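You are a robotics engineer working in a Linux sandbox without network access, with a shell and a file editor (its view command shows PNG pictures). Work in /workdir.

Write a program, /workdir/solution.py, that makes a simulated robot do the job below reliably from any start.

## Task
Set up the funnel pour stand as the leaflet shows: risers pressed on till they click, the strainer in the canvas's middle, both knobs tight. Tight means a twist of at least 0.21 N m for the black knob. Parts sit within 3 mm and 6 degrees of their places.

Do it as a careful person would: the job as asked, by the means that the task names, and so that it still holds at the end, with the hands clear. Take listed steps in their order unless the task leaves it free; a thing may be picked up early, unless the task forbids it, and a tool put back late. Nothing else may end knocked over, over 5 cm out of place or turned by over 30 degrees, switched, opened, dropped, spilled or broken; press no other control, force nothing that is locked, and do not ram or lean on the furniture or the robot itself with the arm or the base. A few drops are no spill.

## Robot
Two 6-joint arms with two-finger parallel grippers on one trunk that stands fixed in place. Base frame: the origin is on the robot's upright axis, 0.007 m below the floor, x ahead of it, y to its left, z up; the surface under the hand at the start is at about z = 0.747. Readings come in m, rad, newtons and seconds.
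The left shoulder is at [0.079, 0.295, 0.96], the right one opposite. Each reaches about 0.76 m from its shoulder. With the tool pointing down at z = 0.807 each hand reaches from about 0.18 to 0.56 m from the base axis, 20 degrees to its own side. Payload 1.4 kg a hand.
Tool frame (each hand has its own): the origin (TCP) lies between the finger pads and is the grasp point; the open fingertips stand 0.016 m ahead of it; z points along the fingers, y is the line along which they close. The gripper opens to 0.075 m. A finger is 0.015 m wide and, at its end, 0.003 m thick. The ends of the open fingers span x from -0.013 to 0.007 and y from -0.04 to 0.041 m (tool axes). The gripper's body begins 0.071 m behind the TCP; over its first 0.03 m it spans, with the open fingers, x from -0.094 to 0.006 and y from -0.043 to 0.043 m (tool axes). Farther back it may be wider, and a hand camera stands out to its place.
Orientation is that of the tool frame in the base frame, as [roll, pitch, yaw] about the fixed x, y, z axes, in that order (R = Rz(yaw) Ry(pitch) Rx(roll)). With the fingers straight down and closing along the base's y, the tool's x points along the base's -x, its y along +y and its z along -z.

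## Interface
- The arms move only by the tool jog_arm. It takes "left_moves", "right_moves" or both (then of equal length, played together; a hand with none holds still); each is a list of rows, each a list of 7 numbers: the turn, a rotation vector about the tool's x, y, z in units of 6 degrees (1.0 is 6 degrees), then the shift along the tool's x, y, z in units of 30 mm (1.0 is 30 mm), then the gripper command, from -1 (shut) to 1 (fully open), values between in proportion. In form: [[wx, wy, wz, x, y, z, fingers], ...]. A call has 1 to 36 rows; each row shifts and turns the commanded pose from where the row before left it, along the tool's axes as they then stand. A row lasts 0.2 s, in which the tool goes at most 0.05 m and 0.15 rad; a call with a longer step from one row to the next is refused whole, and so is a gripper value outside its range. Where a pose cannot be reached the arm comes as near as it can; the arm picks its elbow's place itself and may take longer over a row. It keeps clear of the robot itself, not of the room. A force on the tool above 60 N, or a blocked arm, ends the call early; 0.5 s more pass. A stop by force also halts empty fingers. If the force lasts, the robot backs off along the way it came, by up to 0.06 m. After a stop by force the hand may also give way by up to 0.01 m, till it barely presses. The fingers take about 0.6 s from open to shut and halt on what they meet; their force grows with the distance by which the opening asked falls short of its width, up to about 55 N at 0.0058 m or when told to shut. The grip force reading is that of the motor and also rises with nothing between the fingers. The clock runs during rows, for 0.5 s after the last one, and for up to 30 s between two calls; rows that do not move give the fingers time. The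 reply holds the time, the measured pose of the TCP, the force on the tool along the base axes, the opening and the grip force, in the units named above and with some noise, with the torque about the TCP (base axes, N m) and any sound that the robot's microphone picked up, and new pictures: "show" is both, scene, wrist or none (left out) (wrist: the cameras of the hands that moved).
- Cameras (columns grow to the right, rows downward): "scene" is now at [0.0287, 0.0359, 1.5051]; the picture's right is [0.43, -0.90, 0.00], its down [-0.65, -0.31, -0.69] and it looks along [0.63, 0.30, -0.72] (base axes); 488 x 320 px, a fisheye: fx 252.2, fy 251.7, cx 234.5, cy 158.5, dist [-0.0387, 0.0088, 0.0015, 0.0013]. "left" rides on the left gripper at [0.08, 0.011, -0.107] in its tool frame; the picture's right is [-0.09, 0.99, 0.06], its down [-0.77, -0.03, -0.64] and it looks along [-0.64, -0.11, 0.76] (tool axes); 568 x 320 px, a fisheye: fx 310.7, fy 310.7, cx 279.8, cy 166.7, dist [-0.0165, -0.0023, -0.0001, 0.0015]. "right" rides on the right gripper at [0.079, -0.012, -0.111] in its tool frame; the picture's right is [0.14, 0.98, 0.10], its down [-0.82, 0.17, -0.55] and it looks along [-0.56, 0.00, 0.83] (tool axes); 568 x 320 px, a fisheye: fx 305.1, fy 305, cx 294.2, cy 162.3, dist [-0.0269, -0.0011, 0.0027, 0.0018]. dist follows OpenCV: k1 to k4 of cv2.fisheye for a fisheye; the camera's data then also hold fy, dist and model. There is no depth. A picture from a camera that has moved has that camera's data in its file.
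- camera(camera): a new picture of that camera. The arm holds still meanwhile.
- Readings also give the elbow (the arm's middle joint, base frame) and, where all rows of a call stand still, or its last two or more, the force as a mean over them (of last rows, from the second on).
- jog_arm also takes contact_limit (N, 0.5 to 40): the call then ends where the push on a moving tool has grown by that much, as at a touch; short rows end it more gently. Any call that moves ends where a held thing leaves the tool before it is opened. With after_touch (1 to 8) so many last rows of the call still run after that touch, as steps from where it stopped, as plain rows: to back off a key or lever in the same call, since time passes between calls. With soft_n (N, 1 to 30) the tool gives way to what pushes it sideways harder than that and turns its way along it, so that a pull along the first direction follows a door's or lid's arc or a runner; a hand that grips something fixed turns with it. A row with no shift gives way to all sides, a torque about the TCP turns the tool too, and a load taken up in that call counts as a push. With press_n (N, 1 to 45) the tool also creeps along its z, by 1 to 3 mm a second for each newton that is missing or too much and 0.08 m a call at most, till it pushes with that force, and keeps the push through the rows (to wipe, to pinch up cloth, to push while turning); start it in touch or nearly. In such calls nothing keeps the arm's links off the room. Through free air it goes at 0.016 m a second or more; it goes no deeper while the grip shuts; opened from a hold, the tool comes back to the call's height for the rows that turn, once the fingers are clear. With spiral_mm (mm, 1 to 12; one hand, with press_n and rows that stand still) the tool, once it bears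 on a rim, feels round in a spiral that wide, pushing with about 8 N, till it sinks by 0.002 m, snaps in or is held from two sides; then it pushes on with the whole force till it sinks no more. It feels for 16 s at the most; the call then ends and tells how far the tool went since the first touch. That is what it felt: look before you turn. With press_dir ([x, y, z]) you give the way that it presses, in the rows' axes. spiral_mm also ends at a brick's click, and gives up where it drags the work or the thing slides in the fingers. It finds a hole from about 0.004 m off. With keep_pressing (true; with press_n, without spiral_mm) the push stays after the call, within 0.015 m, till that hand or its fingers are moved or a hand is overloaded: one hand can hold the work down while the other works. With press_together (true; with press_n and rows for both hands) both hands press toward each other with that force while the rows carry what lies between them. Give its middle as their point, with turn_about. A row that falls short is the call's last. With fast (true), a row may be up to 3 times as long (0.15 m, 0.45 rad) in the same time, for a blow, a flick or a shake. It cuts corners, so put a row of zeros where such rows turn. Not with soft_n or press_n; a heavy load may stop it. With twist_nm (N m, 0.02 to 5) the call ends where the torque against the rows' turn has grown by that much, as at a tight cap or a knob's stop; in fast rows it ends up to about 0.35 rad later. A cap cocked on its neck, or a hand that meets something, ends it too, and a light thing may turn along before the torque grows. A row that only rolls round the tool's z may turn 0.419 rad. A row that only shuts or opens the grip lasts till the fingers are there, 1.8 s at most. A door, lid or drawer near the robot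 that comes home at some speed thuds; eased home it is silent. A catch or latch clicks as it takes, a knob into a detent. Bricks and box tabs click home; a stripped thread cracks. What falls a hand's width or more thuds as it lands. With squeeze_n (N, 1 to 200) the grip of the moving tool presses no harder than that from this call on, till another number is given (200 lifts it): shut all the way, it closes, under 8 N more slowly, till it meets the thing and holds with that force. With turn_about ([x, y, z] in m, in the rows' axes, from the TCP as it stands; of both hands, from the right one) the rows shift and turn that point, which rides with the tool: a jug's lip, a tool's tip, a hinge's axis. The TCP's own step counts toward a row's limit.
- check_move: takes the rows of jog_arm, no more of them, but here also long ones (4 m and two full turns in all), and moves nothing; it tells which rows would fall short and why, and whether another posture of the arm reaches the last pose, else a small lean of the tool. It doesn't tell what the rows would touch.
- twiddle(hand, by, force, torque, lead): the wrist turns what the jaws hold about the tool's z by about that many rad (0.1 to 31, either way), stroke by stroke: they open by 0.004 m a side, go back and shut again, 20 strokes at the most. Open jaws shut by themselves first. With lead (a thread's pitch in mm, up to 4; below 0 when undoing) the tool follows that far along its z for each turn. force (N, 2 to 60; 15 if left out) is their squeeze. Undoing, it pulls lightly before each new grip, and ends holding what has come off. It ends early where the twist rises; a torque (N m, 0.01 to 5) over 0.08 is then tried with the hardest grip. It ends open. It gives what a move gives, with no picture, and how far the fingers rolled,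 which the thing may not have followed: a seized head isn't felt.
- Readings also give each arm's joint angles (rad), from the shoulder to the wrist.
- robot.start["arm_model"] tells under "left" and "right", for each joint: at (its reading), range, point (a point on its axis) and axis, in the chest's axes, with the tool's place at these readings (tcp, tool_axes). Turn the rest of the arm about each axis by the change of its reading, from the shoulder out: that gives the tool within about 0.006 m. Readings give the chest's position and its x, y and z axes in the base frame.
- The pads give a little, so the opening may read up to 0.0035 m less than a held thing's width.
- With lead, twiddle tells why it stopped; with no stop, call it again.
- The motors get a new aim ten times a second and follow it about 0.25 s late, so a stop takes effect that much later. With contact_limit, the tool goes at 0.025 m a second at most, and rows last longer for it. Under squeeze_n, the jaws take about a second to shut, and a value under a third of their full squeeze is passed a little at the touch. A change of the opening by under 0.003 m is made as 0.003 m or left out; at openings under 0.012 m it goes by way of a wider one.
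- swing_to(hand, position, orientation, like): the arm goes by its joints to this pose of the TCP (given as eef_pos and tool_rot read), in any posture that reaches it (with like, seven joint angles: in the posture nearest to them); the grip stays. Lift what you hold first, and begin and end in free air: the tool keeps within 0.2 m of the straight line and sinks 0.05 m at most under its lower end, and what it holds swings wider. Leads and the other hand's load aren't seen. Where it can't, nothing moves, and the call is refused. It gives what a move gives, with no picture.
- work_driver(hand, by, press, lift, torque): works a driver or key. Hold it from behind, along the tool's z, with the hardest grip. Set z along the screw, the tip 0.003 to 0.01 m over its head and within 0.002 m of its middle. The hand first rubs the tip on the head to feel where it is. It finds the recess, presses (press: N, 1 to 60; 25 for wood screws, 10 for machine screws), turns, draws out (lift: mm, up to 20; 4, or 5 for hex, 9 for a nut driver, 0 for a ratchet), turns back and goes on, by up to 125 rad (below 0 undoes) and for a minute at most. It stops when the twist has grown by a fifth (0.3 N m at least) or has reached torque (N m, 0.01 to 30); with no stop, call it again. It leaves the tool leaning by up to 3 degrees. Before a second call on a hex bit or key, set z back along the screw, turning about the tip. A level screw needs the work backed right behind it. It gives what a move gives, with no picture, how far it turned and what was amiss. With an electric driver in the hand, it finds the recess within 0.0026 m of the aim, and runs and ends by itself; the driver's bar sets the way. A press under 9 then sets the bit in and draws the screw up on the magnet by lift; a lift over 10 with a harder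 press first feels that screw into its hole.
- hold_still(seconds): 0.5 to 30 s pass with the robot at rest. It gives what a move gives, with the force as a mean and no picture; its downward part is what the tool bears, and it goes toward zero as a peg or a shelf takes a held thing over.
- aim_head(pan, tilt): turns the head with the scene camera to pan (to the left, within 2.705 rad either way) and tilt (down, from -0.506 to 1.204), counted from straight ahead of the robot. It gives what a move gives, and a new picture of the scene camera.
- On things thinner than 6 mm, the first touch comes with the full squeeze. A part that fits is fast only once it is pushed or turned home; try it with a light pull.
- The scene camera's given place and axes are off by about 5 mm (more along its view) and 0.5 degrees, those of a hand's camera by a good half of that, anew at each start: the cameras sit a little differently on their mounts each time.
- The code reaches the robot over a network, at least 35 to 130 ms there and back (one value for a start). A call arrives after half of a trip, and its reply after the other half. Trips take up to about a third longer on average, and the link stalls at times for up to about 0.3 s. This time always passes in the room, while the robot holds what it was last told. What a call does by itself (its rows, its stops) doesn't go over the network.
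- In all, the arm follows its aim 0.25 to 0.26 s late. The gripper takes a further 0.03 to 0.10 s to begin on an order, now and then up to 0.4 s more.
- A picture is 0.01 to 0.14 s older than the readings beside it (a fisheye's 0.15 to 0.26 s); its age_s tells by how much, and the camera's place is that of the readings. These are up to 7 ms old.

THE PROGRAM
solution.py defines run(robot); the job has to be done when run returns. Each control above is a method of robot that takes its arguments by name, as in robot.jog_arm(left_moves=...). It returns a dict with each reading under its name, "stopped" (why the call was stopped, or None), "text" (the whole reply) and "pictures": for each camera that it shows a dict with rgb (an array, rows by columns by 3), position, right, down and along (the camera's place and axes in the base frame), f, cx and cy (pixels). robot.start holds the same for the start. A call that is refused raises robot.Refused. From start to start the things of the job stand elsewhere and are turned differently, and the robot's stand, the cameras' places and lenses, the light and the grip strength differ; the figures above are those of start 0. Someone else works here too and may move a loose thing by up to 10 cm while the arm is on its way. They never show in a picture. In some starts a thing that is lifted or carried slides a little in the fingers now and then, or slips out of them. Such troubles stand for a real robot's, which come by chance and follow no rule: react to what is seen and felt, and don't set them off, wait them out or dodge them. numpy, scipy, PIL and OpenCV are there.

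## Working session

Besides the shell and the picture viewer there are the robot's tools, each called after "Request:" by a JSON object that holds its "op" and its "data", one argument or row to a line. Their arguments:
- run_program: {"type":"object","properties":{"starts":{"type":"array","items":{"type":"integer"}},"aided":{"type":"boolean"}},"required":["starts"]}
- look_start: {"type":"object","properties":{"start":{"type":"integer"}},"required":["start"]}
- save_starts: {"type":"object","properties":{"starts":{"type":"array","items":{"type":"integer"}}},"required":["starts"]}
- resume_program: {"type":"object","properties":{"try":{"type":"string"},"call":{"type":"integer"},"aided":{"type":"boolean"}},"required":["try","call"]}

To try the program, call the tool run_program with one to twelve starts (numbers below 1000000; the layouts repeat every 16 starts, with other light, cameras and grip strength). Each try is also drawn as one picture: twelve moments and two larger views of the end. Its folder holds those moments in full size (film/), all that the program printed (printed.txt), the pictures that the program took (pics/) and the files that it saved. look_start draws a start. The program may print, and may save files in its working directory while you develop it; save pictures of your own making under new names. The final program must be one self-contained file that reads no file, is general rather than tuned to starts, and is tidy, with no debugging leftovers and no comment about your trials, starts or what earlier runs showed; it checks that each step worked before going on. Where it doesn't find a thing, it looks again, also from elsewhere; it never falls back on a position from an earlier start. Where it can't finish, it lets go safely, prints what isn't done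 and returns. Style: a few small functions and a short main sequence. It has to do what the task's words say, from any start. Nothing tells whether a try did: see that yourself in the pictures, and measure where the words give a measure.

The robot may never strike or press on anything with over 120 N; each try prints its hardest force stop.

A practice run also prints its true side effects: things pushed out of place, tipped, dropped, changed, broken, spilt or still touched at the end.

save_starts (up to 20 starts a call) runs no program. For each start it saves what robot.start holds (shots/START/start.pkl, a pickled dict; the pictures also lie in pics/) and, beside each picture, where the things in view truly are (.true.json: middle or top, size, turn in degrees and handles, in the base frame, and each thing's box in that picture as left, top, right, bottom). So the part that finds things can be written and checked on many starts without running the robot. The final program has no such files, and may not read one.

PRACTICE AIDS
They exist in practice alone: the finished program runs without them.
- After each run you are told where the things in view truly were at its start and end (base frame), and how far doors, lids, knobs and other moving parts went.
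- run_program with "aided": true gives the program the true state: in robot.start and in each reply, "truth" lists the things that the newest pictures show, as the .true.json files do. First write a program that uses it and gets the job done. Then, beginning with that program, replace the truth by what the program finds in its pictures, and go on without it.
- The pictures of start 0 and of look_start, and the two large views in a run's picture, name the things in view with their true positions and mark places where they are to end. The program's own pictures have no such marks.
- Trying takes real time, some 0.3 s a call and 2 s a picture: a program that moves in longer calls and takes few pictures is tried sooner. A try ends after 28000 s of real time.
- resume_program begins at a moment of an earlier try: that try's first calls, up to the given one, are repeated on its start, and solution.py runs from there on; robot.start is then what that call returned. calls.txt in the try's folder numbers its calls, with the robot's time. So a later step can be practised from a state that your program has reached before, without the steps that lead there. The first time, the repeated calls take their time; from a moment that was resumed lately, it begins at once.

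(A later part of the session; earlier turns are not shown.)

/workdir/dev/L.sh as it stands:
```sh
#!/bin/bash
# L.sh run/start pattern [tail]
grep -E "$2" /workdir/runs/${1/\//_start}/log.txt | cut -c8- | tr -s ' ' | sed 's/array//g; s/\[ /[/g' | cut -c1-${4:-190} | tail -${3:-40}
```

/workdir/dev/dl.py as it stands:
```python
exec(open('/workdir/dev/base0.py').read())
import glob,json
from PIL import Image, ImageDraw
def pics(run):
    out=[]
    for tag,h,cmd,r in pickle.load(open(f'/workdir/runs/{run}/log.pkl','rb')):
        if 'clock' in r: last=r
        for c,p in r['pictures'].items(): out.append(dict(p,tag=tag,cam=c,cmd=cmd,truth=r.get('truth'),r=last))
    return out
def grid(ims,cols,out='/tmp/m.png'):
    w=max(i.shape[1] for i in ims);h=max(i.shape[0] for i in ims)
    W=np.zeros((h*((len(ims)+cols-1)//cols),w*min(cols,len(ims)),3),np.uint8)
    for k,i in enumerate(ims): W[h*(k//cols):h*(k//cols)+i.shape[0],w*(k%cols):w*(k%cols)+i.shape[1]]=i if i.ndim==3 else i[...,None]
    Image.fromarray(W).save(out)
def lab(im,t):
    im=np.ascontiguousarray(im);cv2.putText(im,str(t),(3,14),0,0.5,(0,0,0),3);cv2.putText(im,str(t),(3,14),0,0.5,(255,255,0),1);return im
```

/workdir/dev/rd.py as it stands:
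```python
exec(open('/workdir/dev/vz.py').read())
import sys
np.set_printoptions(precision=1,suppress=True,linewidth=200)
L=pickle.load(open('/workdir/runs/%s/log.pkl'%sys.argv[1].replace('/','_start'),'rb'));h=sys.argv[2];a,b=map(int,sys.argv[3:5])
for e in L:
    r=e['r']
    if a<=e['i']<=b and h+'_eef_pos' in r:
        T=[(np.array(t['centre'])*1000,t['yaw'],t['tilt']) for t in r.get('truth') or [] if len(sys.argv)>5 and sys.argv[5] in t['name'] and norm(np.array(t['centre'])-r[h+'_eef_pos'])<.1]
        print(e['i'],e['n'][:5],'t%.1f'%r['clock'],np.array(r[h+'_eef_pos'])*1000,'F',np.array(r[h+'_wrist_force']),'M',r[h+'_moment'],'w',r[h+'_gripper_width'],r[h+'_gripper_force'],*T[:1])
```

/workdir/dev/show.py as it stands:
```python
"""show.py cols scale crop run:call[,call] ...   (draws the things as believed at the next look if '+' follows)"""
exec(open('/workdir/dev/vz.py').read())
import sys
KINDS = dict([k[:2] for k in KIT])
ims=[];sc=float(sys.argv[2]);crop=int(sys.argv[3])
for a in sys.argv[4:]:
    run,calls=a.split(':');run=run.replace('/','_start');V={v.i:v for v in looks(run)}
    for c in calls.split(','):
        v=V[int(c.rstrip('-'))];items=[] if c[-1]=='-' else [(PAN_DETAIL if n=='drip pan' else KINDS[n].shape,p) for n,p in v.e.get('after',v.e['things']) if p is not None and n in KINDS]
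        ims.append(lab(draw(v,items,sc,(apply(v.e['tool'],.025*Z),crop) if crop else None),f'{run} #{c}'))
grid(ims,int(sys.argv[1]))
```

Request:
{"op": "run_program", "data": {
  "starts": [0,4,8,12],
  "aided": true
}}

```text
start 0: the program ran to its end; ended at 421 s after 237 calls; force stops 0; side effects: rig nut0 is still touched; picture: runs/028_start0/film.png
truly, at the start (base frame, m): drip pan middle [0.502, 0.194, 0.764], turned -89.0 degrees; primed canvas middle [0.49, 0.463, 0.792], turned 92.0 degrees; pink strainer middle [0.385, -0.297, 0.759], turned 6.0 degrees; square post middle [0.297, 0.467, 0.757], turned 98.0 degrees; square post middle [0.368, 0.439, 0.757], turned 109.0 degrees; oak bridge middle [0.304, 0.207, 0.766], turned 100.0 degrees; purple funnel middle [0.641, -0.045, 0.78], turned 94.0 degrees; white funnel middle [0.32, -0.197, 0.78], turned -167.0 degrees; teal funnel middle [0.494, -0.073, 0.761], turned 157.0 degrees; yellow riser middle [0.426, -0.023, 0.762], turned 141.0 degrees; yellow riser middle [0.395, -0.203, 0.762], turned 76.0 degrees; yellow riser middle [0.287, -0.062, 0.762], turned -94.0 degrees; yellow riser middle [0.487, -0.209, 0.762], turned -49.0 degrees; black knob middle [0.3, 0.02, 0.755], turned -145.0 degrees; black knob middle [0.346, -0.016, 0.755], turned 168.0 degrees; wooden trestle middle [0.304, 0.207, 0.754], turned -90.0 degrees
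truly, at the end (base frame, m): drip pan middle [0.502, 0.194, 0.764], turned -89.0 degrees; primed canvas middle [0.49, 0.463, 0.792], turned 92.0 degrees; pink strainer middle [0.385, -0.297, 0.759], turned 6.0 degrees; square post middle [0.5, 0.319, 0.825], turned 91.0 degrees; square post middle [0.504, 0.067, 0.826], turned -89.0 degrees; oak bridge middle [0.504, 0.188, 0.893], turned -90.0 degrees; purple funnel middle [0.641, -0.045, 0.78], turned 94.0 degrees; white funnel middle [0.32, -0.197, 0.78], turned -167.0 degrees; teal funnel middle [0.494, -0.073, 0.761], turned 157.0 degrees; yellow riser middle [0.426, -0.023, 0.762], turned 141.0 degrees; yellow riser middle [0.395, -0.203, 0.762], turned 76.0 degrees; yellow riser middle [0.287, -0.062, 0.762], turned -94.0 degrees; yellow riser middle [0.487, -0.209, 0.762], turned -49.0 degrees; black knob middle [0.498, 0.065, 0.959], turned -102.0 degrees; black knob middle [0.346, -0.016, 0.755], turned 168.0 degrees; funnel stand middle [0.577, -0.124, 0.765], turned -70.0 degrees
<run_path>.Trouble: the knob doesn't get over its place

start 4: the program ran to its end; ended at 176 s after 52 calls; force stops 0; side effects: none; picture: runs/028_start4/film.png
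truly, at the start (base frame, m): drip pan middle [0.543, -0.017, 0.75], turned 83.0 degrees; primed canvas middle [0.704, 0.252, 0.778], turned -161.0 degrees; pink strainer middle [0.307, -0.466, 0.746], turned -124.0 degrees; square post middle [0.363, 0.271, 0.743], turned 63.0 degrees; square post middle [0.486, 0.334, 0.743], turned 70.0 degrees; oak bridge middle [0.376, -0.089, 0.752], turned -78.0 degrees; purple funnel middle [0.624, -0.238, 0.766], turned -16.0 degrees; white funnel middle [0.467, -0.29, 0.766], turned 77.0 degrees; teal funnel middle [0.694, -0.446, 0.766], turned -32.0 degrees; yellow riser middle [0.34, -0.362, 0.748], turned -14.0 degrees; yellow riser middle [0.375, -0.471, 0.748], turned 127.0 degrees; yellow riser middle [0.649, -0.344, 0.748], turned -115.0 degrees; yellow riser middle [0.363, -0.271, 0.748], turned -116.0 degrees; black knob middle [0.457, -0.21, 0.741], turned 65.0 degrees; black knob middle [0.42, -0.352, 0.741], turned 145.0 degrees; wooden trestle middle [0.373, -0.072, 0.74], turned -85.0 degrees
truly, at the end (base frame, m): drip pan middle [0.543, -0.017, 0.75], turned 83.0 degrees; primed canvas middle [0.704, 0.252, 0.778], turned -161.0 degrees; pink strainer middle [0.307, -0.466, 0.746], turned -124.0 degrees; square post middle [0.363, 0.271, 0.743], turned 63.0 degrees; square post middle [0.486, 0.334, 0.743], turned 70.0 degrees; oak bridge middle [0.376, -0.089, 0.752], turned -78.0 degrees; purple funnel middle [0.624, -0.238, 0.766], turned -16.0 degrees; white funnel middle [0.467, -0.29, 0.766], turned 77.0 degrees; teal funnel middle [0.694, -0.446, 0.766], turned -32.0 degrees; yellow riser middle [0.34, -0.362, 0.748], turned -14.0 degrees; yellow riser middle [0.375, -0.471, 0.748], turned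 127.0 degrees; yellow riser middle [0.649, -0.344, 0.748], turned -115.0 degrees; yellow riser middle [0.363, -0.271, 0.748], turned -116.0 degrees; black knob middle [0.457, -0.21, 0.741], turned 65.0 degrees; black knob middle [0.42, -0.352, 0.741], turned 145.0 degrees; wooden rest middle [0.708, 0.245, 0.758], turned -58.0 degrees
<run_path>.Trouble: no hand can bring the post to its place

start 8: the program ran to its end; ended at 881 s after 351 calls; force stops 0; side effects: rig nut1 is still touched; picture: runs/028_start8/film.png
truly, at the start (base frame, m): drip pan middle [0.538, -0.104, 0.761], turned -88.0 degrees; primed canvas middle [0.577, 0.169, 0.789], turned 61.0 degrees; pink strainer middle [0.262, -0.434, 0.757], turned -8.0 degrees; square post middle [0.345, 0.198, 0.754], turned 72.0 degrees; square post middle [0.454, 0.172, 0.754], turned 44.0 degrees; oak bridge middle [0.36, -0.025, 0.763], turned 90.0 degrees; purple funnel middle [0.635, -0.41, 0.777], turned -163.0 degrees; white funnel middle [0.329, -0.442, 0.777], turned -25.0 degrees; teal funnel middle [0.433, -0.563, 0.777], turned 68.0 degrees; yellow riser middle [0.463, -0.305, 0.759], turned -171.0 degrees; yellow riser middle [0.317, -0.326, 0.759], turned -103.0 degrees; yellow riser middle [0.297, -0.228, 0.759], turned -160.0 degrees; yellow riser middle [0.38, -0.499, 0.759], turned -92.0 degrees; black knob middle [0.267, -0.532, 0.752], turned -85.0 degrees; black knob middle [0.615, -0.476, 0.752], turned -141.0 degrees; wooden trestle middle [0.367, -0.044, 0.751], turned -88.0 degrees
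truly, at the end (base frame, m): drip pan middle [0.538, -0.104, 0.761], turned -88.0 degrees; primed canvas middle [0.579, 0.168, 0.789], turned 60.0 degrees; pink strainer middle [0.262, -0.434, 0.757], turned -8.0 degrees; square post middle [0.542, -0.229, 0.823], turned 92.0 degrees; square post middle [0.534, 0.021, 0.823], turned -88.0 degrees; oak bridge middle [0.539, -0.105, 0.882], turned -88.0 degrees; purple funnel middle [0.635, -0.41, 0.777], turned -163.0 degrees; white funnel middle [0.329, -0.442, 0.777], turned -25.0 degrees; teal funnel middle [0.433, -0.563, 0.777], turned 68.0 degrees; yellow riser middle [0.463, -0.305, 0.759], turned -171.0 degrees; yellow riser middle [0.317, -0.326, 0.759], turned -103.0 degrees; yellow riser middle [0.297, -0.228, 0.759], turned -160.0 degrees; yellow riser middle [0.38, -0.499, 0.759], turned -92.0 degrees; black knob middle [0.467, -0.139, 0.76], turned -74.0 degrees; black knob middle [0.518, 0.004, 0.918], turned -87.0 degrees; wooden trestle middle [0.367, -0.044, 0.751], turned -88.0 degrees
truly, parts that move: white box right lid wing turns from 90 (shut) to 0 (open) degrees: 0 at the start, 0 to 0 on the way, 0 at the end
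<run_path>.Trouble: the knob doesn't get over its place

start 12: the program ran to its end; ended at 323 s after 147 calls; force stops 0; side effects: rig post0 is still touched; picture: runs/028_start12/film.png
truly, at the start (base frame, m): drip pan middle [0.555, -0.07, 0.765], turned -90.0 degrees; primed canvas middle [0.568, 0.187, 0.793], turned 110.0 degrees; pink strainer middle [0.723, -0.341, 0.76], turned -39.0 degrees; square post middle [0.401, 0.225, 0.758], turned 85.0 degrees; square post middle [0.463, 0.251, 0.758], turned 97.0 degrees; oak bridge middle [0.389, -0.007, 0.767], turned -98.0 degrees; purple funnel middle [0.498, -0.511, 0.781], turned 8.0 degrees; white funnel middle [0.307, -0.472, 0.781], turned 80.0 degrees; teal funnel middle [0.308, -0.154, 0.781], turned 167.0 degrees; yellow riser middle [0.311, -0.222, 0.763], turned -10.0 degrees; yellow riser middle [0.378, -0.285, 0.763], turned -85.0 degrees; yellow riser middle [0.474, -0.365, 0.763], turned -48.0 degrees; yellow riser middle [0.64, -0.519, 0.763], turned -57.0 degrees; black knob middle [0.466, -0.281, 0.756], turned -63.0 degrees; black knob middle [0.311, -0.371, 0.756], turned 144.0 degrees; wooden trestle middle [0.407, -0.005, 0.755], turned -86.0 degrees
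truly, at the end (base frame, m): drip pan middle [0.555, -0.07, 0.765], turned -90.0 degrees; primed canvas middle [0.568, 0.187, 0.793], turned 110.0 degrees; pink strainer middle [0.723, -0.341, 0.76], turned -39.0 degrees; square post middle [0.557, -0.193, 0.87], turned 90.0 degrees; square post middle [0.463, 0.251, 0.758], turned 97.0 degrees; oak bridge middle [0.389, -0.007, 0.767], turned -98.0 degrees; purple funnel middle [0.498, -0.511, 0.781], turned 8.0 degrees; white funnel middle [0.307, -0.472, 0.781], turned 80.0 degrees; teal funnel middle [0.308, -0.154, 0.781], turned 167.0 degrees; yellow riser middle [0.311, -0.222, 0.763], turned -10.0 degrees; yellow riser middle [0.378, -0.285, 0.763], turned -85.0 degrees; yellow riser middle [0.474, -0.365, 0.763], turned -48.0 degrees; yellow riser middle [0.64, -0.519, 0.763], turned -57.0 degrees; black knob middle [0.466, -0.281, 0.756], turned -63.0 degrees; black knob middle [0.311, -0.371, 0.756], turned 144.0 degrees; funnel stand middle [0.57, -0.376, 0.766], turned -79.0 degrees
<run_path>.Trouble: the post doesn't go in
```

```bash
cd /workdir && dev/L.sh 028/0 "plan|table|at grasp|gripped|hold|anchor|line|dipped|slid|felt|check|swing|range|SNAP|>|Trouble" 90 170
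```

```text
#87 slid [-0.02 -0.13 16.76 -6.46 18.6 2.99] TRUE [126.1 1.8 26. ] tilt 2 yaw 180
#88 slid [-0.14 0.26 15.8 -16.62 -3.54 2.04] TRUE [125. -0.2 24. ] tilt 1 yaw 180
#95 felt [-0.67 -0.05 -0.21 -7.19 1.84 1.87] TRUE [126. -0.2 8. ] tilt 1 yaw 180
#100 anchor 0.466 [2.77 -0.3 -0.48 5.83 -0.37 -0.25]
#100 check post 0.261 [-0.29 0.29 -0.02] 0.585 [-1.94 0.9 -0.67 -6.41 -2.22 -2.17] TRUE [126. -1.2 7. ] tilt 0 yaw 180
#100 SNAP post
#102 plan post take [inf 0.01] put [inf 0.] total 6.100 spot 0 arm 1 grip 35 4.907 [-0.09 0.7 -0.71] [-0.01 0.71 -0.7 ] [0.5 0.31 0.83]
#113 table 0.566 1.024
#116 at grasp [-1.81 1.09 0.99 -2.7 -2.11 3.82]
#117 gripped 0.019 0.019
#119 hold 0.479 [0.37 0.05 0.33 2.34 0.62 4.45]
#119 plan post take [inf 0.] put [inf 0.] total 1.121 spot 0 arm 1 grip 159 0.000 [-0.09 0.71 -0.7 ] [-0.01 0.71 -0.7 ] [0.5 0.31 0.83]
#119 SNAP holding post
#121 hold 0.391 [-0.53 -0.02 0.4 -0.56 -1.54 1.17]
#121 anchor 0.528 [-6.74 5.47 -2.11 8.73 0.64 -10.87]
#121 line [9.47 -4.4 64.37 -5.92 -18.24 0.85] TRUE [-121.9 7.1 71. ] tilt 2 yaw -1
#124 hold 0.410 [-0.15 -0.03 0.49 -1.26 1.03 0.18]
#124 anchor 0.460 [-0.19 -0.5 -1.62 6.6 -0.1 -6.56]
#124 line [0.44 -0.08 47.82 -7.63 -6. 5.49] TRUE [-125. 1.2 54. ] tilt 1 yaw -1
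#127 hold 0.438 [-0.39 -0.03 0.44 -0.95 -0.43 0.27]
#127 anchor 0.474 [-2.1 -0.23 -2.26 5.44 -0.21 -4.67]
#127 line [1.04 1.06 38.61 -7.19 0.4 2.4 ] TRUE [-126. 0.2 44. ] tilt 1 yaw -2
#136 dipped 15.353 [-0.29 -1.87 17.18 -90.9 89.01 6.3 ] TRUE [-128.9 5.3 23. ] tilt 6 yaw -1
#137 slid [-0.26 -1.53 17.05 -89.31 95.46 6.67] TRUE [-128.9 6.3 22. ] tilt 6 yaw -1
#138 slid [0.42 -1.17 16.96 -96.05 98.14 9.76] TRUE [-129.9 6.3 22. ] tilt 7 yaw -1
#139 slid [0.65 -1.96 10.47 -67.03 55.63 7.96] TRUE [-127. 3.2 16. ] tilt 4 yaw -1
#140 slid [1.17 -0.98 6.58 -5.11 2.44 1.13] TRUE [-124. 0.2 12. ] tilt 1 yaw -2
#141 slid [0.93 0.11 6.65 -5.81 -4.14 1.85] TRUE [-124. -0.8 12. ] tilt 1 yaw -1
#145 felt [0.84 -1.02 4.9 3.45 -5.8 -2.86] TRUE [-123. -0.9 11. ] tilt 2 yaw -2
#150 anchor 0.503 [5.13 0.82 7.83 -1.85 -0.98 13.46]
#150 check post 0.376 [-0.02 0.42 0. ] 0.479 [-1.03 1.54 -1.26 -0.4 6.86 13.87] TRUE [-125. 0.2 7. ] tilt 0 yaw -0
#150 SNAP post
#152 plan bridge take [0.27 0. ] put [1.22 0.07] total 0.140 spot 0 arm 1 grip 4 0.067 [-0.04 0.25 -0.97] [0. -0.23 -0.97] [0.5 0.17 0.9 ]
#161 at grasp [0.1 0.15 -0.53 -4.25 2.12 3.81]
#162 gripped 0.036 0.035
#164 hold 0.429 [0.67 0. -0.62 1.12 10.46 4.57]
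#164 plan bridge take [inf 0.] put [1.22 0.07] total 0.069 spot 0 arm 1 grip 84 0.000 [0.03 -0.23 -0.97] [0. -0.22 -0.98] [0.5 0.17 0.9 ]
#164 SNAP holding bridge
#166 hold 0.546 [-0.3 0.02 0.7 0.21 -1.59 0.89]
#166 anchor 0.603 [1.61 -2.92 -3.5 -1.02 -4.11 -0.74]
#166 line [-3.06 3.67 45.07 8.84 7.75 -1.18] TRUE [-1.1 -3. 185. ] tilt 1 yaw -0
#169 hold 0.546 [-0.04 0.01 0.01 1.4 -0.32 -0.37]
#169 anchor 0.626 [0.26 -0.54 -0.11 -2.39 -3.03 0.68]
#169 line [-1.61 0.11 16.25 0.02 15.81 3.76] TRUE [3. -1.1 156. ] tilt 1 yaw -0
#181 felt [2.2 -1.07 -1.2 -13.03 -5.86 1.7 ] TRUE [4. 1.9 141. ] tilt 4 yaw -1
#182 swing 0.010 0 [1.76 -2.78 7.36 -53.24 -10.68 -2.25] TRUE [6. 1.9 143. ] tilt 4 yaw -1
#183 swing 0.006 0 [1.86 -2.72 7.82 -50.32 -10.51 -2.37] TRUE [7. 1.9 143. ] tilt 4 yaw -1
#184 swing 0.004 0.004 [0.23 -3.46 8.08 -43.4 2.34 13.13] TRUE [7. -0.1 143. ] tilt 5 yaw -0
#185 swing 0.004 -0.004 [2.6 -4.43 7.41 -44.91 -15.84 -8.8 ] TRUE [8.1 2.9 142. ] tilt 4 yaw -1
#186 swing 0.002 0.007 [0.43 -4.94 7.22 -41.07 4.97 12.19] TRUE [8. 0.9 143. ] tilt 4 yaw 0
#187 swing 0.002 -0.007 [2.83 -4.45 9.38 -30.46 -33.74 -16.36] TRUE [8.1 2.9 144. ] tilt 5 yaw -1
#188 swing 0 0 [1.65 -4.28 10.37 -23.1 -21.33 -5.36] TRUE [8. 0.9 145. ] tilt 6 yaw -1
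#193 anchor 0.540 [0.29 -0.06 2.87 5.47 9.91 6.61]
#193 check bridge 0.480 [0.49 -0.6 0.36] 0.613 [0.52 -1.75 3.4 31.77 -13.3 -4.47] TRUE [6. 1.9 141. ] tilt 4 yaw -1
#193 SNAP bridge
#195 plan knob take [0. 0.] put [0.63 0.13] total 0.284 spot 0 arm 1 grip 12 0.152 [-0.21 -0.32 -0.92] [0. -0.36 -0.93] [0.5 0.07 0.91]
#204 table 13.284 3.964
#207 at grasp [0.58 1.35 -0.18 -4.34 3.39 1.08]
#208 gripped 0.032 0.029
#210 hold 0.474 [-3.52 -0.69 9.12 -3.48 61.31 -0.78]
#210 plan knob take [inf 0.] put [0.63 0.13] total 0.264 spot 0 arm 1 grip 16 0.000 [0.14 0.23 -0.96] [0.01 -0.29 -0.96] [0.5 0.07 0.92]
#210 SNAP holding knob
#210 range -15.000 7.500 45.000
#211 > jog_arm left hand out of reach, approached as far as the arm can: row 11 (row 11: joint 6 at its end (1 is at the shoulder); short by 0.012 m and 0.017 rad)
#213 hold 0.572 [-1.49 -0.13 1.21 3.13 -61.81 1.52]
#213 anchor 0.488 [1.31 -3.63 0.78 -14.3 4.83 -4.22]
#213 line [-42.72 14.73 98.16 81. -65.09 -159.57] TRUE [119.3 -43.1 252. ] tilt 6 yaw -14
#214 > jog_arm left hand out of reach, approached as far as the arm can: row 2 (row 2: joint 6 at its end (1 is at the shoulder); short by 0.009 m and 0.035 rad)
#216 > jog_arm left hand out of reach, approached as far as the arm can: row 2 (row 2: joint 6 at its end (1 is at the shoulder); short by 0.007 m and 0.035 rad)
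#218 hold 0.598 [-0.5 -0.04 -0.17 1.54 -53.05 4.08]
#218 anchor 0.512 [-0.35 1.64 1.49 11.07 0.04 -4.17]
#218 line [-25.46 10.44 72.26 107.33 -44.85 -152.03] TRUE [123.6 -26.2 226. ] tilt 5 yaw -13
#219 > jog_arm left hand out of reach, approached as far as the arm can: row 2 (row 2: joint 6 at its end (1 is at the shoulder); short by 0.015 m and 0.07 rad)
#221 > jog_arm left hand out of reach, approached as far as the arm can: row 2 (row 2: joint 6 at its end (1 is at the shoulder); short by 0.01 m and 0.052 rad)
#223 hold 0.593 [-0.93 -0.04 0.51 -0.35 -24.93 1.94]
#223 anchor 0.533 [0.53 0.79 1.86 7.84 -4.2 3.68]
#223 line [-15.93 9.09 55.69 101.74 -30.59 -149.28] TRUE [125.7 -16.2 211. ] tilt 4 yaw -13
#224 > jog_arm left hand out of reach, approached as far as the arm can: row 1 (row 1: joint 6 at its end (1 is at the shoulder); short by 0.004 m and 0.017 rad)
#226 > jog_arm left hand out of reach, approached as far as the arm can: row 2 (row 2: joint 6 at its end (1 is at the shoulder); short by 0.011 m and 0.087 rad)
#228 hold 0.605 [0.2 0.02 -0.1 -0.6 1.32 3.15]
#228 anchor 0.526 [-0.02 1.64 0.67 9.02 0.07 2.2 ]
#228 line [-10.93 8.7 50.77 69.2 -42.7 -147.09] TRUE [125.8 -11.2 205. ] tilt 4 yaw -13
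#229 > jog_arm left hand out of reach, approached as far as the arm can: row 1 (row 1: joint 6 at its end (1 is at the shoulder); short by 0.008 m and 0.035 rad)
#231 > jog_arm left hand out of reach, approached as far as the arm can: row 1 (row 1: joint 6 at its end (1 is at the shoulder); short by 0.008 m and 0.035 rad)
#233 hold 0.574 [-0.53 -0.13 0.17 -0.39 -18.4 2.19]
#233 anchor 0.523 [0.19 0.13 -0.01 3.51 -3.77 -1.28]
#233 line [-8.05 8.41 48.89 80.16 -42.94 -148.33] TRUE [126.9 -9.2 203. ] tilt 4 yaw -13
#234 > jog_arm left hand out of reach, approached as far as the arm can: row 2 (row 2: joint 6 at its end (1 is at the shoulder); short by 0.003 m and 0.035 rad)
#236 > jog_arm left hand out of reach, approached as far as the arm can: row 3 (row 3: joint 6 at its end (1 is at the shoulder); short by 0.01 m and 0.07 rad)
#237 line 1362, in run / line 1408, in main / line 1297, in screw_knob / line 1162, in line_up <run_path>.Trouble: the knob doesn't get over its place
```

View /workdir/runs/028_start0/film.png

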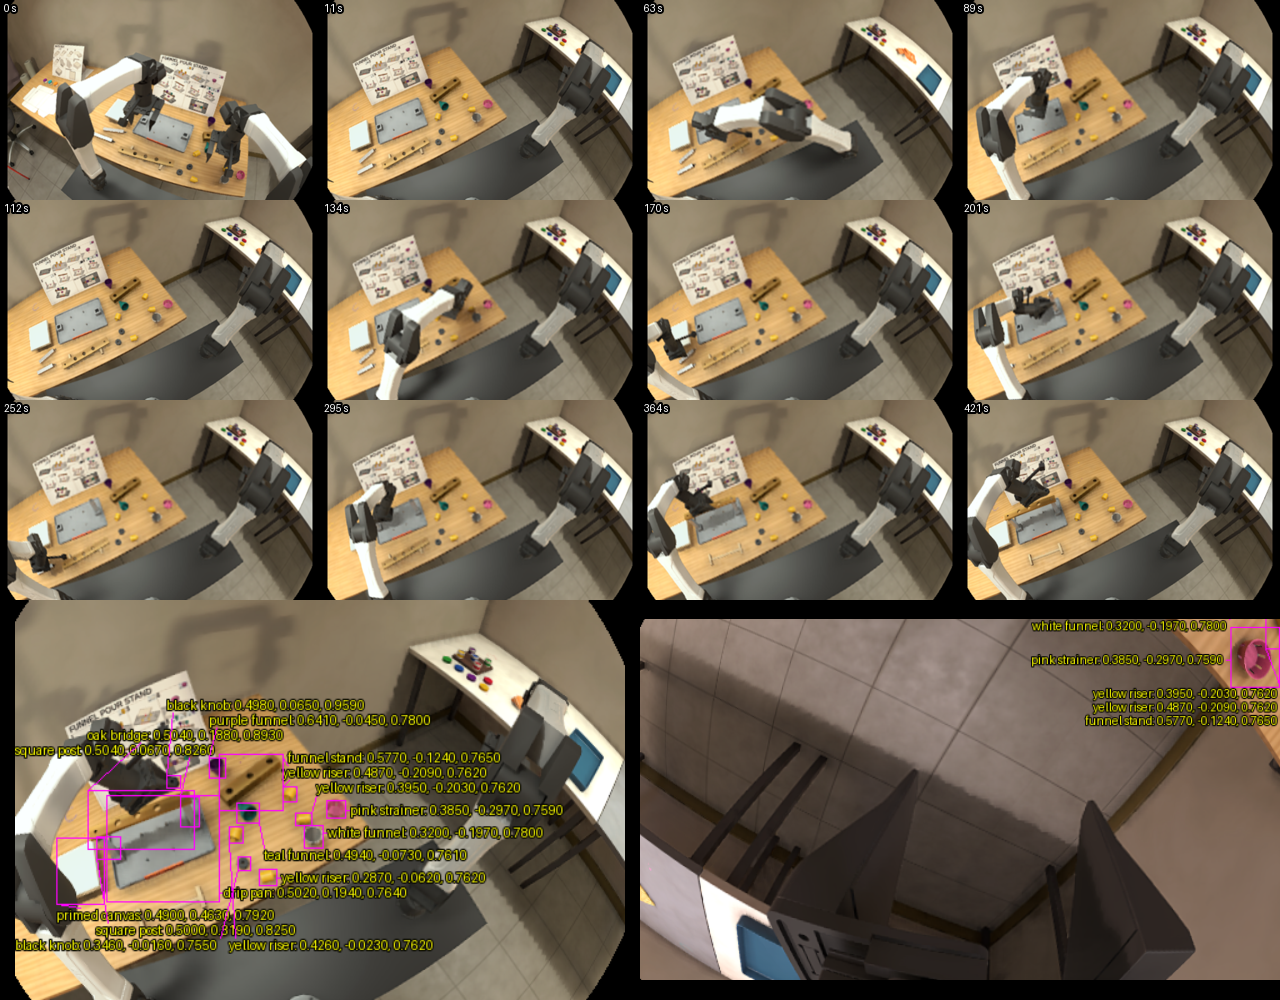

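```bash
cd /workdir && dev/L.sh 028/8 "plan|table|gripped|dipped|slid|felt|check|swing|range|SNAP|stud|stroke|stop|heard|Trouble" 90 170; echo; dev/L.sh 028/12 "plan|table|grasp|gripped|hold|anchor|line|dipped|slid|felt|check|SNAP|>|Trouble" 100 150 | head -42
```

```text
#57 SNAP calibrated
#59 plan post take [0.07 0. ] put [0. inf] total 1.558 spot 0 arm 0 grip 35 0.937 [0.22 0.67 -0.71] [-0.02 0.7 -0.71] [0.54 -0.23 0.83]
#71 table -0.234 7.502
#75 gripped 0.019 0.019
#77 plan post take [0. inf] put [0. inf] total 0.620 spot 0 arm 0 grip 159 0.000 [0.23 0.69 -0.69] [-0.02 0.7 -0.72] [0.54 -0.24 0.82]
#77 SNAP holding post
#90 dipped 14.005 [0.78 -1.42 15.91 -93.93 79.62 -3.14] TRUE [119.2 3.8 21. ] tilt 7 yaw 0
#91 slid [0.4 -1.09 16.29 -98.49 83.99 0.2 ] TRUE [119.2 4.8 21. ] tilt 7 yaw 0
#92 slid [1.85 -0.88 16.22 -98.29 89.24 4.66] TRUE [119.3 5.8 21. ] tilt 7 yaw 0
#93 slid [1.45 -0.84 10.89 -60.6 50.6 -0.7 ] TRUE [121.2 2.8 16. ] tilt 4 yaw -1
#94 slid [1.47 -0. 3.38 -15.62 5.29 -0.82] TRUE [124.1 -0.3 8. ] tilt 1 yaw -1
#95 slid [1.55 -0.17 3.74 -2.17 -8.59 0.75] TRUE [125. -1.4 9. ] tilt 1 yaw -1
#97 felt [1.59 -0.28 3. 2.98 -6.92 1.04] TRUE [125.1 -0.4 8. ] tilt 1 yaw -1
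#102 check post 0.293 [-0.2 0.15 -0.02] 0.586 [-1.72 0.74 -1.04 2.1 -7.42 -12.69] TRUE [124.1 0.7 8. ] tilt 0 yaw 0
#102 SNAP post
#104 plan post take [0.19 0.05] put [0.4 0.39] total 2.851 spot 0 arm 1 grip 142 0.477 [0.46 0.45 -0.77] [0.03 -0.77 -0.64] [0.53 0.03 0.87]
#117 table -0.442 -2.867
#121 gripped 0.019 0.020
#123 plan post take [inf 0.] put [0.4 0.39] total 2.433 spot 0 arm 1 grip 159 0.000 [0.47 0.44 -0.77] [0.03 -0.77 -0.63] [0.53 0.03 0.87]
#123 SNAP holding post
#136 dipped 14.041 [-2.21 1.33 15.88 91.92 94.08 -10.38] TRUE [-119.8 7.2 25. ] tilt 7 yaw 179
#137 slid [-2.19 1.18 14.87 93.85 112.25 1.53] TRUE [-118.8 8.2 23. ] tilt 8 yaw 180
#138 slid [-2.25 1.11 14.74 103.91 122.31 0.26] TRUE [-118.8 8.2 23. ] tilt 9 yaw 180
#139 slid [-1.5 1.67 8.27 62.39 66.18 0.45] TRUE [-121.9 5.3 17. ] tilt 5 yaw 180
#140 slid [-0.6 0.49 0.45 16.34 10.46 2.37] TRUE [-124. 1.3 10. ] tilt 1 yaw 180
#141 slid [-0.53 0.05 2.14 5.11 6.33 3.08] TRUE [-125. 1.4 11. ] tilt 1 yaw 180
#142 felt [-0.5 -0.02 -0.26 -4.75 -0.25 -3.14] TRUE [-125. 1.4 9. ] tilt 1 yaw 180
#147 check post 0.559 [-0.57 -0.2 0.04] 0.584 [-0.9 0.76 0.09 9.96 -2.61 1.42] TRUE [-125. 1.4 8. ] tilt 0 yaw 180
#147 SNAP post
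#149 plan bridge take [0. 0.] put [0.26 1.18] total 0.524 spot 0 arm 0 grip 25 0.072 [0. -0.27 -0.96] [-0.01 0.25 -0.97] [0.53 -0.1 0.89]
#160 gripped 0.036 0.035
#162 plan bridge take [0. inf] put [0.26 1.18] total 0.359 spot 0 arm 0 grip 84 0.000 [-0. -0.25 -0.97] [-0.01 0.25 -0.97] [0.53 -0.1 0.89]
#162 SNAP holding bridge
#173 felt [-2.1 -1.16 -5.06 -7.25 9.19 -0.07] TRUE [1. 1. 136.] tilt 1 yaw 0
#174 swing 0.010 0 [0.38 -0.2 5.4 46.45 2.16 -2.79] TRUE [0.1 3. 140. ] tilt 1 yaw 0
#175 swing 0.006 0 [0.47 0.02 3.3 25.14 -1.03 -2.74] TRUE [0.1 3. 137. ] tilt 1 yaw 0
#176 swing 0.004 0.004 [-0.03 0.3 2.12 13.51 1.62 12.51] TRUE [-0.9 3. 136. ] tilt 1 yaw 1
#177 swing 0.004 -0.004 [0.09 -0.06 2.42 13.15 4.28 -9.58] TRUE [0.1 3. 136. ] tilt 1 yaw -1
#178 swing 0.002 0.007 [-2.16 -0.58 2.44 13.55 0.34 16.65] TRUE [-0. -0. 136.] tilt 1 yaw 1
#179 swing 0.002 -0.007 [2.79 1.1 5.05 8.02 -11.71 -5.52] TRUE [-1.8 6.1 139. ] tilt 1 yaw 0
#180 swing 0 0 [1.3 0.95 2.78 5.41 -5.1 -4.6 ] TRUE [-0.9 4. 137. ] tilt 1 yaw 0
#185 check bridge 0.595 [-1.51 -0.22 -0.57] 0.626 [-1.89 -0.31 -0.4 -2.8 -7.09 -1.72] TRUE [-0. -1. 133.] tilt 0 yaw 0
#185 SNAP bridge
#187 plan knob take [0. inf] put [0.09 1.42] total 0.184 spot 0 arm 0 grip 7 0.090 [0.23 0.12 -0.97] [0.26 0.01 -0.96] [0.54 -0.23 0.91]
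#197 table 8.300 -1.203
#201 gripped 0.032 0.031
#203 plan knob take [0. inf] put [0.09 1.42] total 0.103 spot 0 arm 0 grip 16 0.000 [0.25 0.06 -0.97] [0.22 0.23 -0.95] [0.54 -0.23 0.91]
#203 SNAP holding knob
#203 range -127.500 52.500 135.000
#213 on stud 1.003 TRUE [131.1 -0.6 150. ] tilt 4 yaw 65
#213 SNAP knob on stud
#214 stroke 0 [1.27 0.21 3.08 1.07 -13.33 0.75] 2.087 TRUE [119. -2.2 151. ] tilt 3 yaw -70 [0.06, -0.06, 0.07] 0.031 [538. -104.]
#218 stroke 1 [-12.14 8.69 10.84 30.62 21.5 24.71] 10.926 TRUE [111.5 -14.9 150. ] tilt 75 yaw -156 [0.14, 0.03, 0.06] 0.013 [538. -104.]
#219 > jog_arm heard: thud
#222 stroke 2 [0.88 0.89 3.72 10.14 -8.48 4.39] 12.647 TRUE [32.5 -72.2 8. ] tilt 0 yaw 14 [0.08, -0.06, 0.07] 0.001 [538. -104.]
#226 stroke 3 [2.61 0.75 4.04 9.6 -18.36 0.52] 14.690 TRUE [32.5 -72.2 8. ] tilt 0 yaw 14 [0.1, -0.02, 0.08] 0.000 [538. -104.]
#230 stroke 4 [1.09 1.16 4.21 14.29 -11.69 5.82] 16.898 TRUE [32.5 -72.2 8. ] tilt 0 yaw 14 [0.08, -0.07, 0.09] 0.000 [538. -104.]
#234 stroke 5 [1.4 1.58 4. 13.06 -14.32 -0.41] 18.898 TRUE [32.5 -72.2 8. ] tilt 0 yaw 14 [0.11, -0.06, 0.09] 0.000 [538. -104.]
#238 stroke 6 [2.34 0.88 5.01 10.76 -13.59 6.07] 21.909 TRUE [32.5 -72.2 8. ] tilt 0 yaw 14 [0.1, -0.09, 0.08] 0.000 [538. -104.]
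#242 stroke 7 [2.43 1.41 4. 12.59 -11.23 -0.51] 23.909 TRUE [32.5 -72.2 8. ] tilt 0 yaw 14 [0.11, -0.04, 0.06] 0.000 [538. -104.]
#246 stroke 8 [4.7 2.11 4.65 10.94 -20.82 1.79] 26.564 TRUE [32.5 -72.2 8. ] tilt 0 yaw 14 [0.07, -0.06, 0.08] 0.000 [538. -104.]
#250 stroke 9 [2.99 1.08 4.28 11.57 -10.89 5.28] 28.842 TRUE [32.5 -72.2 8. ] tilt 0 yaw 14 [0.08, -0.04, 0.1] 0.001 [538. -104.]
#254 stroke 10 [2.68 1.21 3.89 14. -9.28 1.03] 30.735 TRUE [32.5 -72.2 8. ] tilt 0 yaw 14 [0.1, -0.07, 0.06] 0.000 [538. -104.]
#258 stroke 11 [3.07 0.82 4.63 9.01 -13.1 -1.3 ] 33.368 TRUE [32.5 -72.2 8. ] tilt 0 yaw 14 [0.05, -0.03, 0.07] 0.000 [538. -104.]
#262 stroke 12 [3.58 1.63 4.47 13.14 -14.33 0.56] 35.837 TRUE [32.5 -72.2 8. ] tilt 0 yaw 14 [0.1, -0.05, 0.1] 0.000 [538. -104.]
#266 stroke 13 [3.47 0.74 4.75 10.58 -13.62 1.99] 38.588 TRUE [32.5 -72.2 8. ] tilt 0 yaw 14 [0.09, -0.07, 0.1] 0.000 [538. -104.]
#270 stroke 14 [2.94 1.16 3.85 16.66 -10.1 -0.5 ] 40.442 TRUE [32.5 -72.2 8. ] tilt 0 yaw 14 [0.06, -0.05, 0.07] 0.000 [538. -104.]
#274 stroke 15 [2.76 1.45 4.35 16.58 -9.81 -0.49] 42.791 TRUE [32.5 -72.2 8. ] tilt 0 yaw 14 [0.09, -0.09, 0.06] 0.000 [538. -104.]
#278 stroke 16 [5.28 1.32 4.48 15.35 -12.13 -0.05] 45.267 TRUE [32.5 -72.2 8. ] tilt 0 yaw 14 [0.11, 0.01, 0.09] 0.000 [538. -104.]
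#282 stroke 17 [4.98 1.71 4.56 14. -15.44 1.17] 47.825 TRUE [32.5 -72.2 8. ] tilt 0 yaw 14 [0.05, 0.01, 0.04] 0.000 [538. -104.]
#286 stroke 18 [1.9 0.49 3.92 11.45 -6. -0.95] 49.744 TRUE [32.5 -72.2 8. ] tilt 0 yaw 14 [0.08, -0.05, 0.08] 0.000 [538. -104.]
#290 stroke 19 [4.35 0.97 3.66 9.88 -10.96 3.69] 51.405 TRUE [32.5 -72.2 8. ] tilt 0 yaw 14 [0.08, -0.06, 0.13] 0.000 [538. -104.]
#294 stroke 20 [2.91 1.19 3.3 13.54 -7.95 2.73] 52.705 TRUE [32.5 -72.2 8. ] tilt 0 yaw 14 [0.08, -0.09, 0.11] 0.000 [538. -104.]
#298 stroke 21 [3.06 0.62 2.94 10.23 -1.91 1.45] 53.641 TRUE [32.5 -72.2 8. ] tilt 0 yaw 14 [0.07, -0.07, 0.08] 0.000 [538. -104.]
#302 stroke 22 [4.25 0.8 2.69 10.1 -6.02 -1.2 ] 54.328 TRUE [32.5 -72.2 8. ] tilt 0 yaw 14 [0.1, -0.08, 0.09] 0.000 [538. -104.]
#306 stroke 23 [2.92 -0.09 2.85 8.94 -4.17 5.57] 55.180 TRUE [32.5 -72.2 8. ] tilt 0 yaw 14 [0.08, -0.06, 0.03] 0.000 [538. -104.]
#315 check knob 0.241 [0.03 -0.02 0.02] 0.245 [-0.01 -0.43 1.12 -0.68 -0. -7.85] TRUE [32.5 -72.2 8. ] tilt 0 yaw 14
#315 SNAP knob
#317 plan knob take [0.51 inf] put [0.46 0.45] total 0.962 spot 0 arm 0 grip 5 0.507 [0.48 0.15 -0.87] [0.33 0.37 -0.87] [0.53 0.02 0.91]
#329 table 6.267 -0.323
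#333 gripped 0.032 0.031
#335 plan knob take [0. inf] put [0.46 0.45] total 0.889 spot 0 arm 0 grip 16 0.000 [0.5 -0.15 -0.86] [0.53 0.03 -0.85] [0.52 0.02 0.91]
#335 SNAP holding knob
#335 range -15.000 82.500 90.000
#351 line 1362, in run / line 1408, in main / line 1297, in screw_knob / line 1162, in line_up <run_path>.Trouble: the knob doesn't get over its place

#54 SNAP calibrated
#56 plan post take [0.41 0. ] put [0.01 inf] total 1.546 spot 0 arm 0 grip 89 0.792 [0.06 0.64 -0.77] [0. 0.77 -0.64] [0.55 -0.21 0.85]
#67 table 0.436 4.361
#70 at grasp [7.31 2.56 3.09 -4.64 15.63 6.02]
#71 gripped 0.019 0.019
#73 hold 0.518 [-0.58 -0.02 0.16 -2.28 -0.05 -1.47]
#73 plan post take [0. inf] put [0.01 inf] total 0.776 spot 0 arm 0 grip 159 0.000 [0.06 0.66 -0.74] [0. 0.76 -0.66] [0.55 -0.21 0.85]
#73 SNAP holding post
#75 hold 0.507 [0.02 -0.06 0.02 0.82 0.54 1.23]
#75 anchor 0.579 [0.68 -1.47 -0.22 5.26 -1.74 -0.54]
#75 line [7. 0.6 69.48 -12.17 -38.52 0.91] TRUE [122. 7. 74.] tilt 2 yaw -0
#78 hold 0.499 [-0.07 -0.06 0.02 0.17 -0.18 0.68]
#78 anchor 0.582 [-1.18 -0.47 1.18 0.8 -1.75 -2.36]
#78 line [4.81 -0.52 39.44 -1.67 -11.38 -1.81] TRUE [124. 5. 44.] tilt 0 yaw -0
#81 hold 0.497 [-0.13 -0.1 0.11 0.25 -0.37 0.51]
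#81 anchor 0.568 [-0.38 -0.08 0.02 -0.67 -0.65 -0.08]
#81 line [-2.73 0.9 35.45 3.45 10.63 0.52] TRUE [123. -1. 41.] tilt 1 yaw -0
#85 dipped 35.063 [4.18 -3.5 37.07 -101.79 -102.34 -5. ] TRUE [120. -2. 43.] tilt 8 yaw -1
#86 slid [-0.77 0.61 35.8 -96.12 -94.01 0.58] TRUE [117. -7. 40.] tilt 8 yaw -0
#87 slid [-3.62 3.33 34.56 -95.86 -100.89 0.83] TRUE [114. -10. 39.] tilt 8 yaw -0
#88 slid [-0.26 4.92 37.39 -54.63 -69.16 -3.48] TRUE [115. -4. 43.] tilt 5 yaw -0
#89 slid [-3.55 1.96 27.9 0.01 4.17 5.47] TRUE [121. -2. 34.] tilt 1 yaw -0
#90 slid [2.44 0.28 27.72 3.1 -8.88 2.54] TRUE [123. 3. 34.] tilt 0 yaw -0
#94 felt [0.26 -0.5 23.03 -0.26 0.05 -2.78] TRUE [124. 1. 29.] tilt 1 yaw -0
#97 hold 0.494 [0.04 -0.04 0.01 0.45 0.07 0.39]
#97 anchor 0.570 [0.28 0.83 0.18 1.58 -0.41 1.64]
#97 line [2.19 -1.57 62.56 -5.04 -21.26 2.92] TRUE [124. 2. 68.] tilt 1 yaw -0
#100 hold 0.510 [-0.13 -0.06 -0.06 -0. -1.16 -0.12]
#100 anchor 0.598 [-1.57 -0.79 -0.94 -1.67 -0.41 1.23]
#100 line [-0.48 1.48 34.76 1.15 9.53 2.55] TRUE [122. 1. 40.] tilt 1 yaw -0
#105 dipped 32.931 [2.95 -3.07 34.61 -104.44 69.22 2.68] TRUE [118. 4. 38.] tilt 8 yaw 1
#106 slid [1.27 -2.43 33.21 -99.07 86.52 -0.86] TRUE [118. 2. 36.] tilt 8 yaw 1
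#107 slid [3.48 1.86 33.33 -94.58 102.55 -9.27] TRUE [113. 4. 36.] tilt 9 yaw -0
#108 slid [-1.66 6.82 30.63 -48.05 63.7 3.47] TRUE [113. 1. 35.] tilt 5 yaw 1
#109 slid [-0.18 3.56 29.55 12.72 9.8 -1.22] TRUE [120. -0. 34.] tilt 1 yaw -0
#110 slid [0.77 3.73 29.69 16.72 -3.94 0.95] TRUE [121. -1. 34.] tilt 1 yaw -0
#112 felt [4.06 -3.82 30.36 -11.56 -18.9 -1.61] TRUE [126. 3. 35.] tilt 1 yaw -0
#115 hold 0.504 [0.05 -0.03 0.06 0.73 0.57 0.42]
#115 anchor 0.559 [1.2 0.34 1.11 2.1 0.84 -0.16]
#115 line [0.98 -1.6 60.83 -0.45 -10.42 0.71] TRUE [125. 1. 66.] tilt 0 yaw -0
#118 hold 0.497 [-0.12 -0.05 0.02 0.24 -0.67 -0.12]
#118 anchor 0.576 [0.35 -0.19 -0.84 -2.5 -1.97 -2.68]
```

```bash
cd /workdir && grep -E "#(19[4-9]|20[0-9]) " runs/028_start0/log.txt | cut -c1-150 | tr -s ' '; python3 dev/rd.py 028/0 left 197 209 knob
```

```text
 380.2 #195 review riser 0.530 [ 0.13 -1.82 -0.09]
 380.2 #195 locate knob 0.551 (array([ 0.06, -2.96, -0. ]), array([-0., 0., 1.]))
 380.2 #195 plan knob take [0. 0.] put [0.63 0.13] total 0.284 spot 0 arm 1 grip 12 0.152 [-0.21 -0.32 -0.92] [ 0. -0.36 -0.93] [0.5 0.07 0.91]
 382.1 #197 refit knob 0.614 [ 1.2 2.3 -10.12 -0.03 -0.44 8.32]
 385.1 #200 refit knob 0.611 [-0.37 -0.74 0.82 1.05 -1.78 -0.63]
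 390.6 #204 table 13.284 3.964
 395.1 #207 at grasp [ 0.58 1.35 -0.18 -4.34 3.39 1.08]
 396.8 #208 gripped 0.032 0.029
198 jog_a t383.8 [307.   29.7 787.7] F [0.7 0.6 2.6] M [-0.03, 0.09, -0.06] w 0.048 0.1 (array([300.,  20., 755.]), -145.0, 0)
199 jog_a t385.1 [304.6  27.7 781.9] F [0.6 1.3 2.6] M [-0.07, 0.09, -0.02] w 0.048 0.1 (array([300.,  20., 755.]), -145.0, 0)
201 jog_a t386.6 [304.5  24.7 773.7] F [1.1 1.5 3.8] M [-0.08, 0.06, -0.03] w 0.048 0.0 (array([300.,  20., 755.]), -145.0, 0)
202 jog_a t387.9 [301.4  21.5 765.5] F [1.  0.8 1.9] M [0.0, 0.08, -0.09] w 0.048 0.1 (array([300.,  20., 755.]), -145.0, 0)
203 jog_a t389.3 [301.   20.5 765.3] F [3.2 3.5 7. ] M [0.01, 0.05, -0.11] w 0.0482 0.2 (array([300.,  20., 755.]), -145.0, 0)
204 jog_a t390.6 [300.6  20.  765.3] F [2.3 6.9 8.7] M [0.07, -0.03, -0.11] w 0.0482 0.7 (array([300.,  20., 755.]), -145.0, 0)
205 jog_a t392.2 [296.8  13.5 771.8] F [ 0.1  1.  -4.5] M [0.0, -0.14, -0.07] w 0.048 0.1 (array([300.,  20., 755.]), -145.0, 0)
206 jog_a t393.5 [299.7  18.8 775.1] F [ 4.5 -4.6 -3.7] M [0.05, -0.15, -0.05] w 0.048 0.0 (array([300.,  20., 755.]), -145.0, 0)
207 jog_a t395.1 [299.6  20.6 770.1] F [ 0.4 -1.6  2.4] M [0.14, -0.01, 0.05] w 0.048 0.0 (array([300.,  20., 755.]), -145.0, 0)
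208 jog_a t396.8 [299.1  21.4 769.2] F [-0.8 -0.6  2.1] M [0.13, 0.01, 0.02] w 0.029 21.3 (array([300.,  20., 755.]), -145.0, 0)
209 jog_a t398.8 [299.6  21.5 808.8] F [-1.3 -0.4 -4.1] M [0.06, -0.09, 0.04] w 0.029 21.1 (array([300.,  20., 793.]), -145.0, 0)
```

```bash
cd /workdir && python3 dev/show.py 3 4 50 028/0:200-,210-,213- 028/8:192-,203-,335- && cat dev/vz.py | head -70
```

```text
exec(open('/workdir/dev/dl.py').read())
fk0,ik0=fk,ik
import os
for f in sorted(glob.glob('/workdir/src/[a-y]_*.py')): exec(compile(open(f).read(),f,'exec'))
def draw(view,items,scale=2,crop=None,gamma=0.8,flip=True):
    im=cv2.resize(((view.rgb/255)**gamma*255).astype(np.uint8),None,fx=scale,fy=scale,interpolation=cv2.INTER_CUBIC)
    cols=[(255,0,0),(0,255,0),(0,80,255),(255,0,255),(0,255,255)]
    for k,(sh,T) in enumerate(items):
        _,uv,n,l=view.outline(sh,T)
        for u,nn,ll in zip(uv,n,l):
            t=np.array([nn[1],-nn[0]])*ll*0.2
            a,b=[tuple(int(round(x*16)) for x in (u+s*t+0.5)*scale-0.5) for s in(-1,1)]
            cv2.line(im,a,b,cols[k%5],1,cv2.LINE_AA,4)
    if crop is not None:
        c=(view.project(np.asarray(crop[0]))+.5)*scale;r=int(crop[1]*scale)
        im=cv2.getRectSubPix(im,(2*r,2*r),(float(int(c[0]))+.5,float(int(c[1]))+.5))
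    return np.ascontiguousarray(im[::-1,::-1]) if flip and view.size[0]==568 else im
def tpose(t): return shift(t['centre'])@turn(Z*t['yaw']*DEG)
def rrect(a,b,r,z):
    return np.array([[sx*(a-r)+r*np.cos(t),sy*(b-r)+r*np.sin(t),z] for k,(sx,sy) in enumerate([(1,1),(-1,1),(-1,-1),(1,-1)]) for t in k*np.pi/2+np.linspace(0,np.pi/2,5)])
from scipy.spatial import cKDTree
def bundle(make,par,D,fixed=(),widths=(4,4,3,3,2,2,1.5,1.5,1.2,1.2,1,1),slack=[.02]*3+[.1]*3,sig=3.0):
    """D: list of [views, pose, prior]"""
    keys=[k for k in par if k not in fixed];par=dict(par)
    for w in widths:
        S=make(**par);dP=[]
        for k in keys:
            S2=make(**dict(par,**{k:par[k]+0.002}));d=(S2.points[cKDTree(S2.points).query(S.points)[1]]-S.points)/0.002
            d[norm(d,axis=1)>0.004]=0;dP.append(d)
        tree=cKDTree(S.points);H=np.eye(len(keys))/sig**2;g=np.zeros(len(keys));sc=[]
        for d in D:
            d[1],s,_=fit(d[0],S,d[1],slack,d[2] if len(d)>2 else None,(w,));sc.append(s);T=d[1]
            A=np.zeros((6+len(keys),)*2);A[:6,:6]=np.diag(1/np.square(slack));b=np.zeros(len(A))
            if len(d)>2:b[:6]=A[:6,:6]@gap(T,d[2])
            for v in d[0]:
                e=Edges(v,S,T,int(2*w+2));B=inv(v.pose)
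                if not len(e.uv):continue
                idx=tree.query(e.points)[1]
                J=[e.travel(B@nudged(T,1e-5*x))/1e-5 for x in np.eye(6)]
                J+=[((v.project(apply(T,e.points+0.01*x[idx]))-e.uv)*e.normals).sum(1)/0.01 for x in dP]
                J=np.array(J);m,wt=e.match(np.zeros(len(idx)),w);W=J*wt*e.length/(6*w*w);A+=W@J.T;b+=W@m
            K=A[6:,:6]@inv(A[:6,:6]);H+=A[6:,6:]-K@A[:6,6:];g+=b[6:]-K@b[:6]
        for k,x in zip(keys,np.linalg.solve(H,g)): par[k]=round(float(par[k]+1.5*x),2)
    print(round(np.mean(sc),3),par);return par,sc
def load(run,tags=None):
    """views with finger-calibrated camera; v.tool = reading"""
    P=pics(run);out=[]
    for h in SIDE:
        Q=[p for p in P if p['cam']==h]
        if not Q: continue
        V=[View(p) for p in Q]
        M=[inv(rd(p['r'],h))@v.pose for p,v in zip(Q,V)];given=nudged(M[0],np.median([gap(M[0],m) for m in M],axis=0))
        W=[View(p) for p in Q[:6]]
        for v in W:v.pose=given
        F=fit(W,finger_outline(.075),np.eye(4),[.003]*3+[.004]*3,widths=(12,8,5,2.5,1.3))[0];mount=inv(F)@given
        for p,v in zip(Q,V):
            v.tool=v.pose@inv(given);v.mount=mount;v.pose=v.tool@mount;v.h=h;v.tag=p['tag'];v.truth=p['truth'];v.r=p['r'];v.cmd=p['cmd']
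            v.blockers=hand_blockers(v.tool,p['r'][h+'_gripper_width'])
            if tags is None or p['tag'] in tags: out.append(v)
    return out,P[0]['truth']

def looks(run,tag=None):
    out=[]
    for e in pickle.load(open(f'/workdir/runs/{run}/log.pkl','rb')):
        if 'pose' in e and (tag is None or e['tag']==tag):
            h=e['k']['camera'];v=View(e['r']['pictures'][h]);v.given=v.pose;v.pose=e['pose'];v.h=h;v.e=e;v.tag=e['tag'];v.i=e['i'];v.truth=e['r'].get('truth');v.blockers=hand_blockers(e['tool'],e['width']);out.append(v)
    return out
def true_pose(t, kind):
    return shift(t['centre']) @ spin(Z, (t['yaw'] + (180 if kind is POST else 0)) * DEG) @ spin(Y, t['tilt'] * DEG) @ shift(-kind.shape.centre[2] * Z)
```

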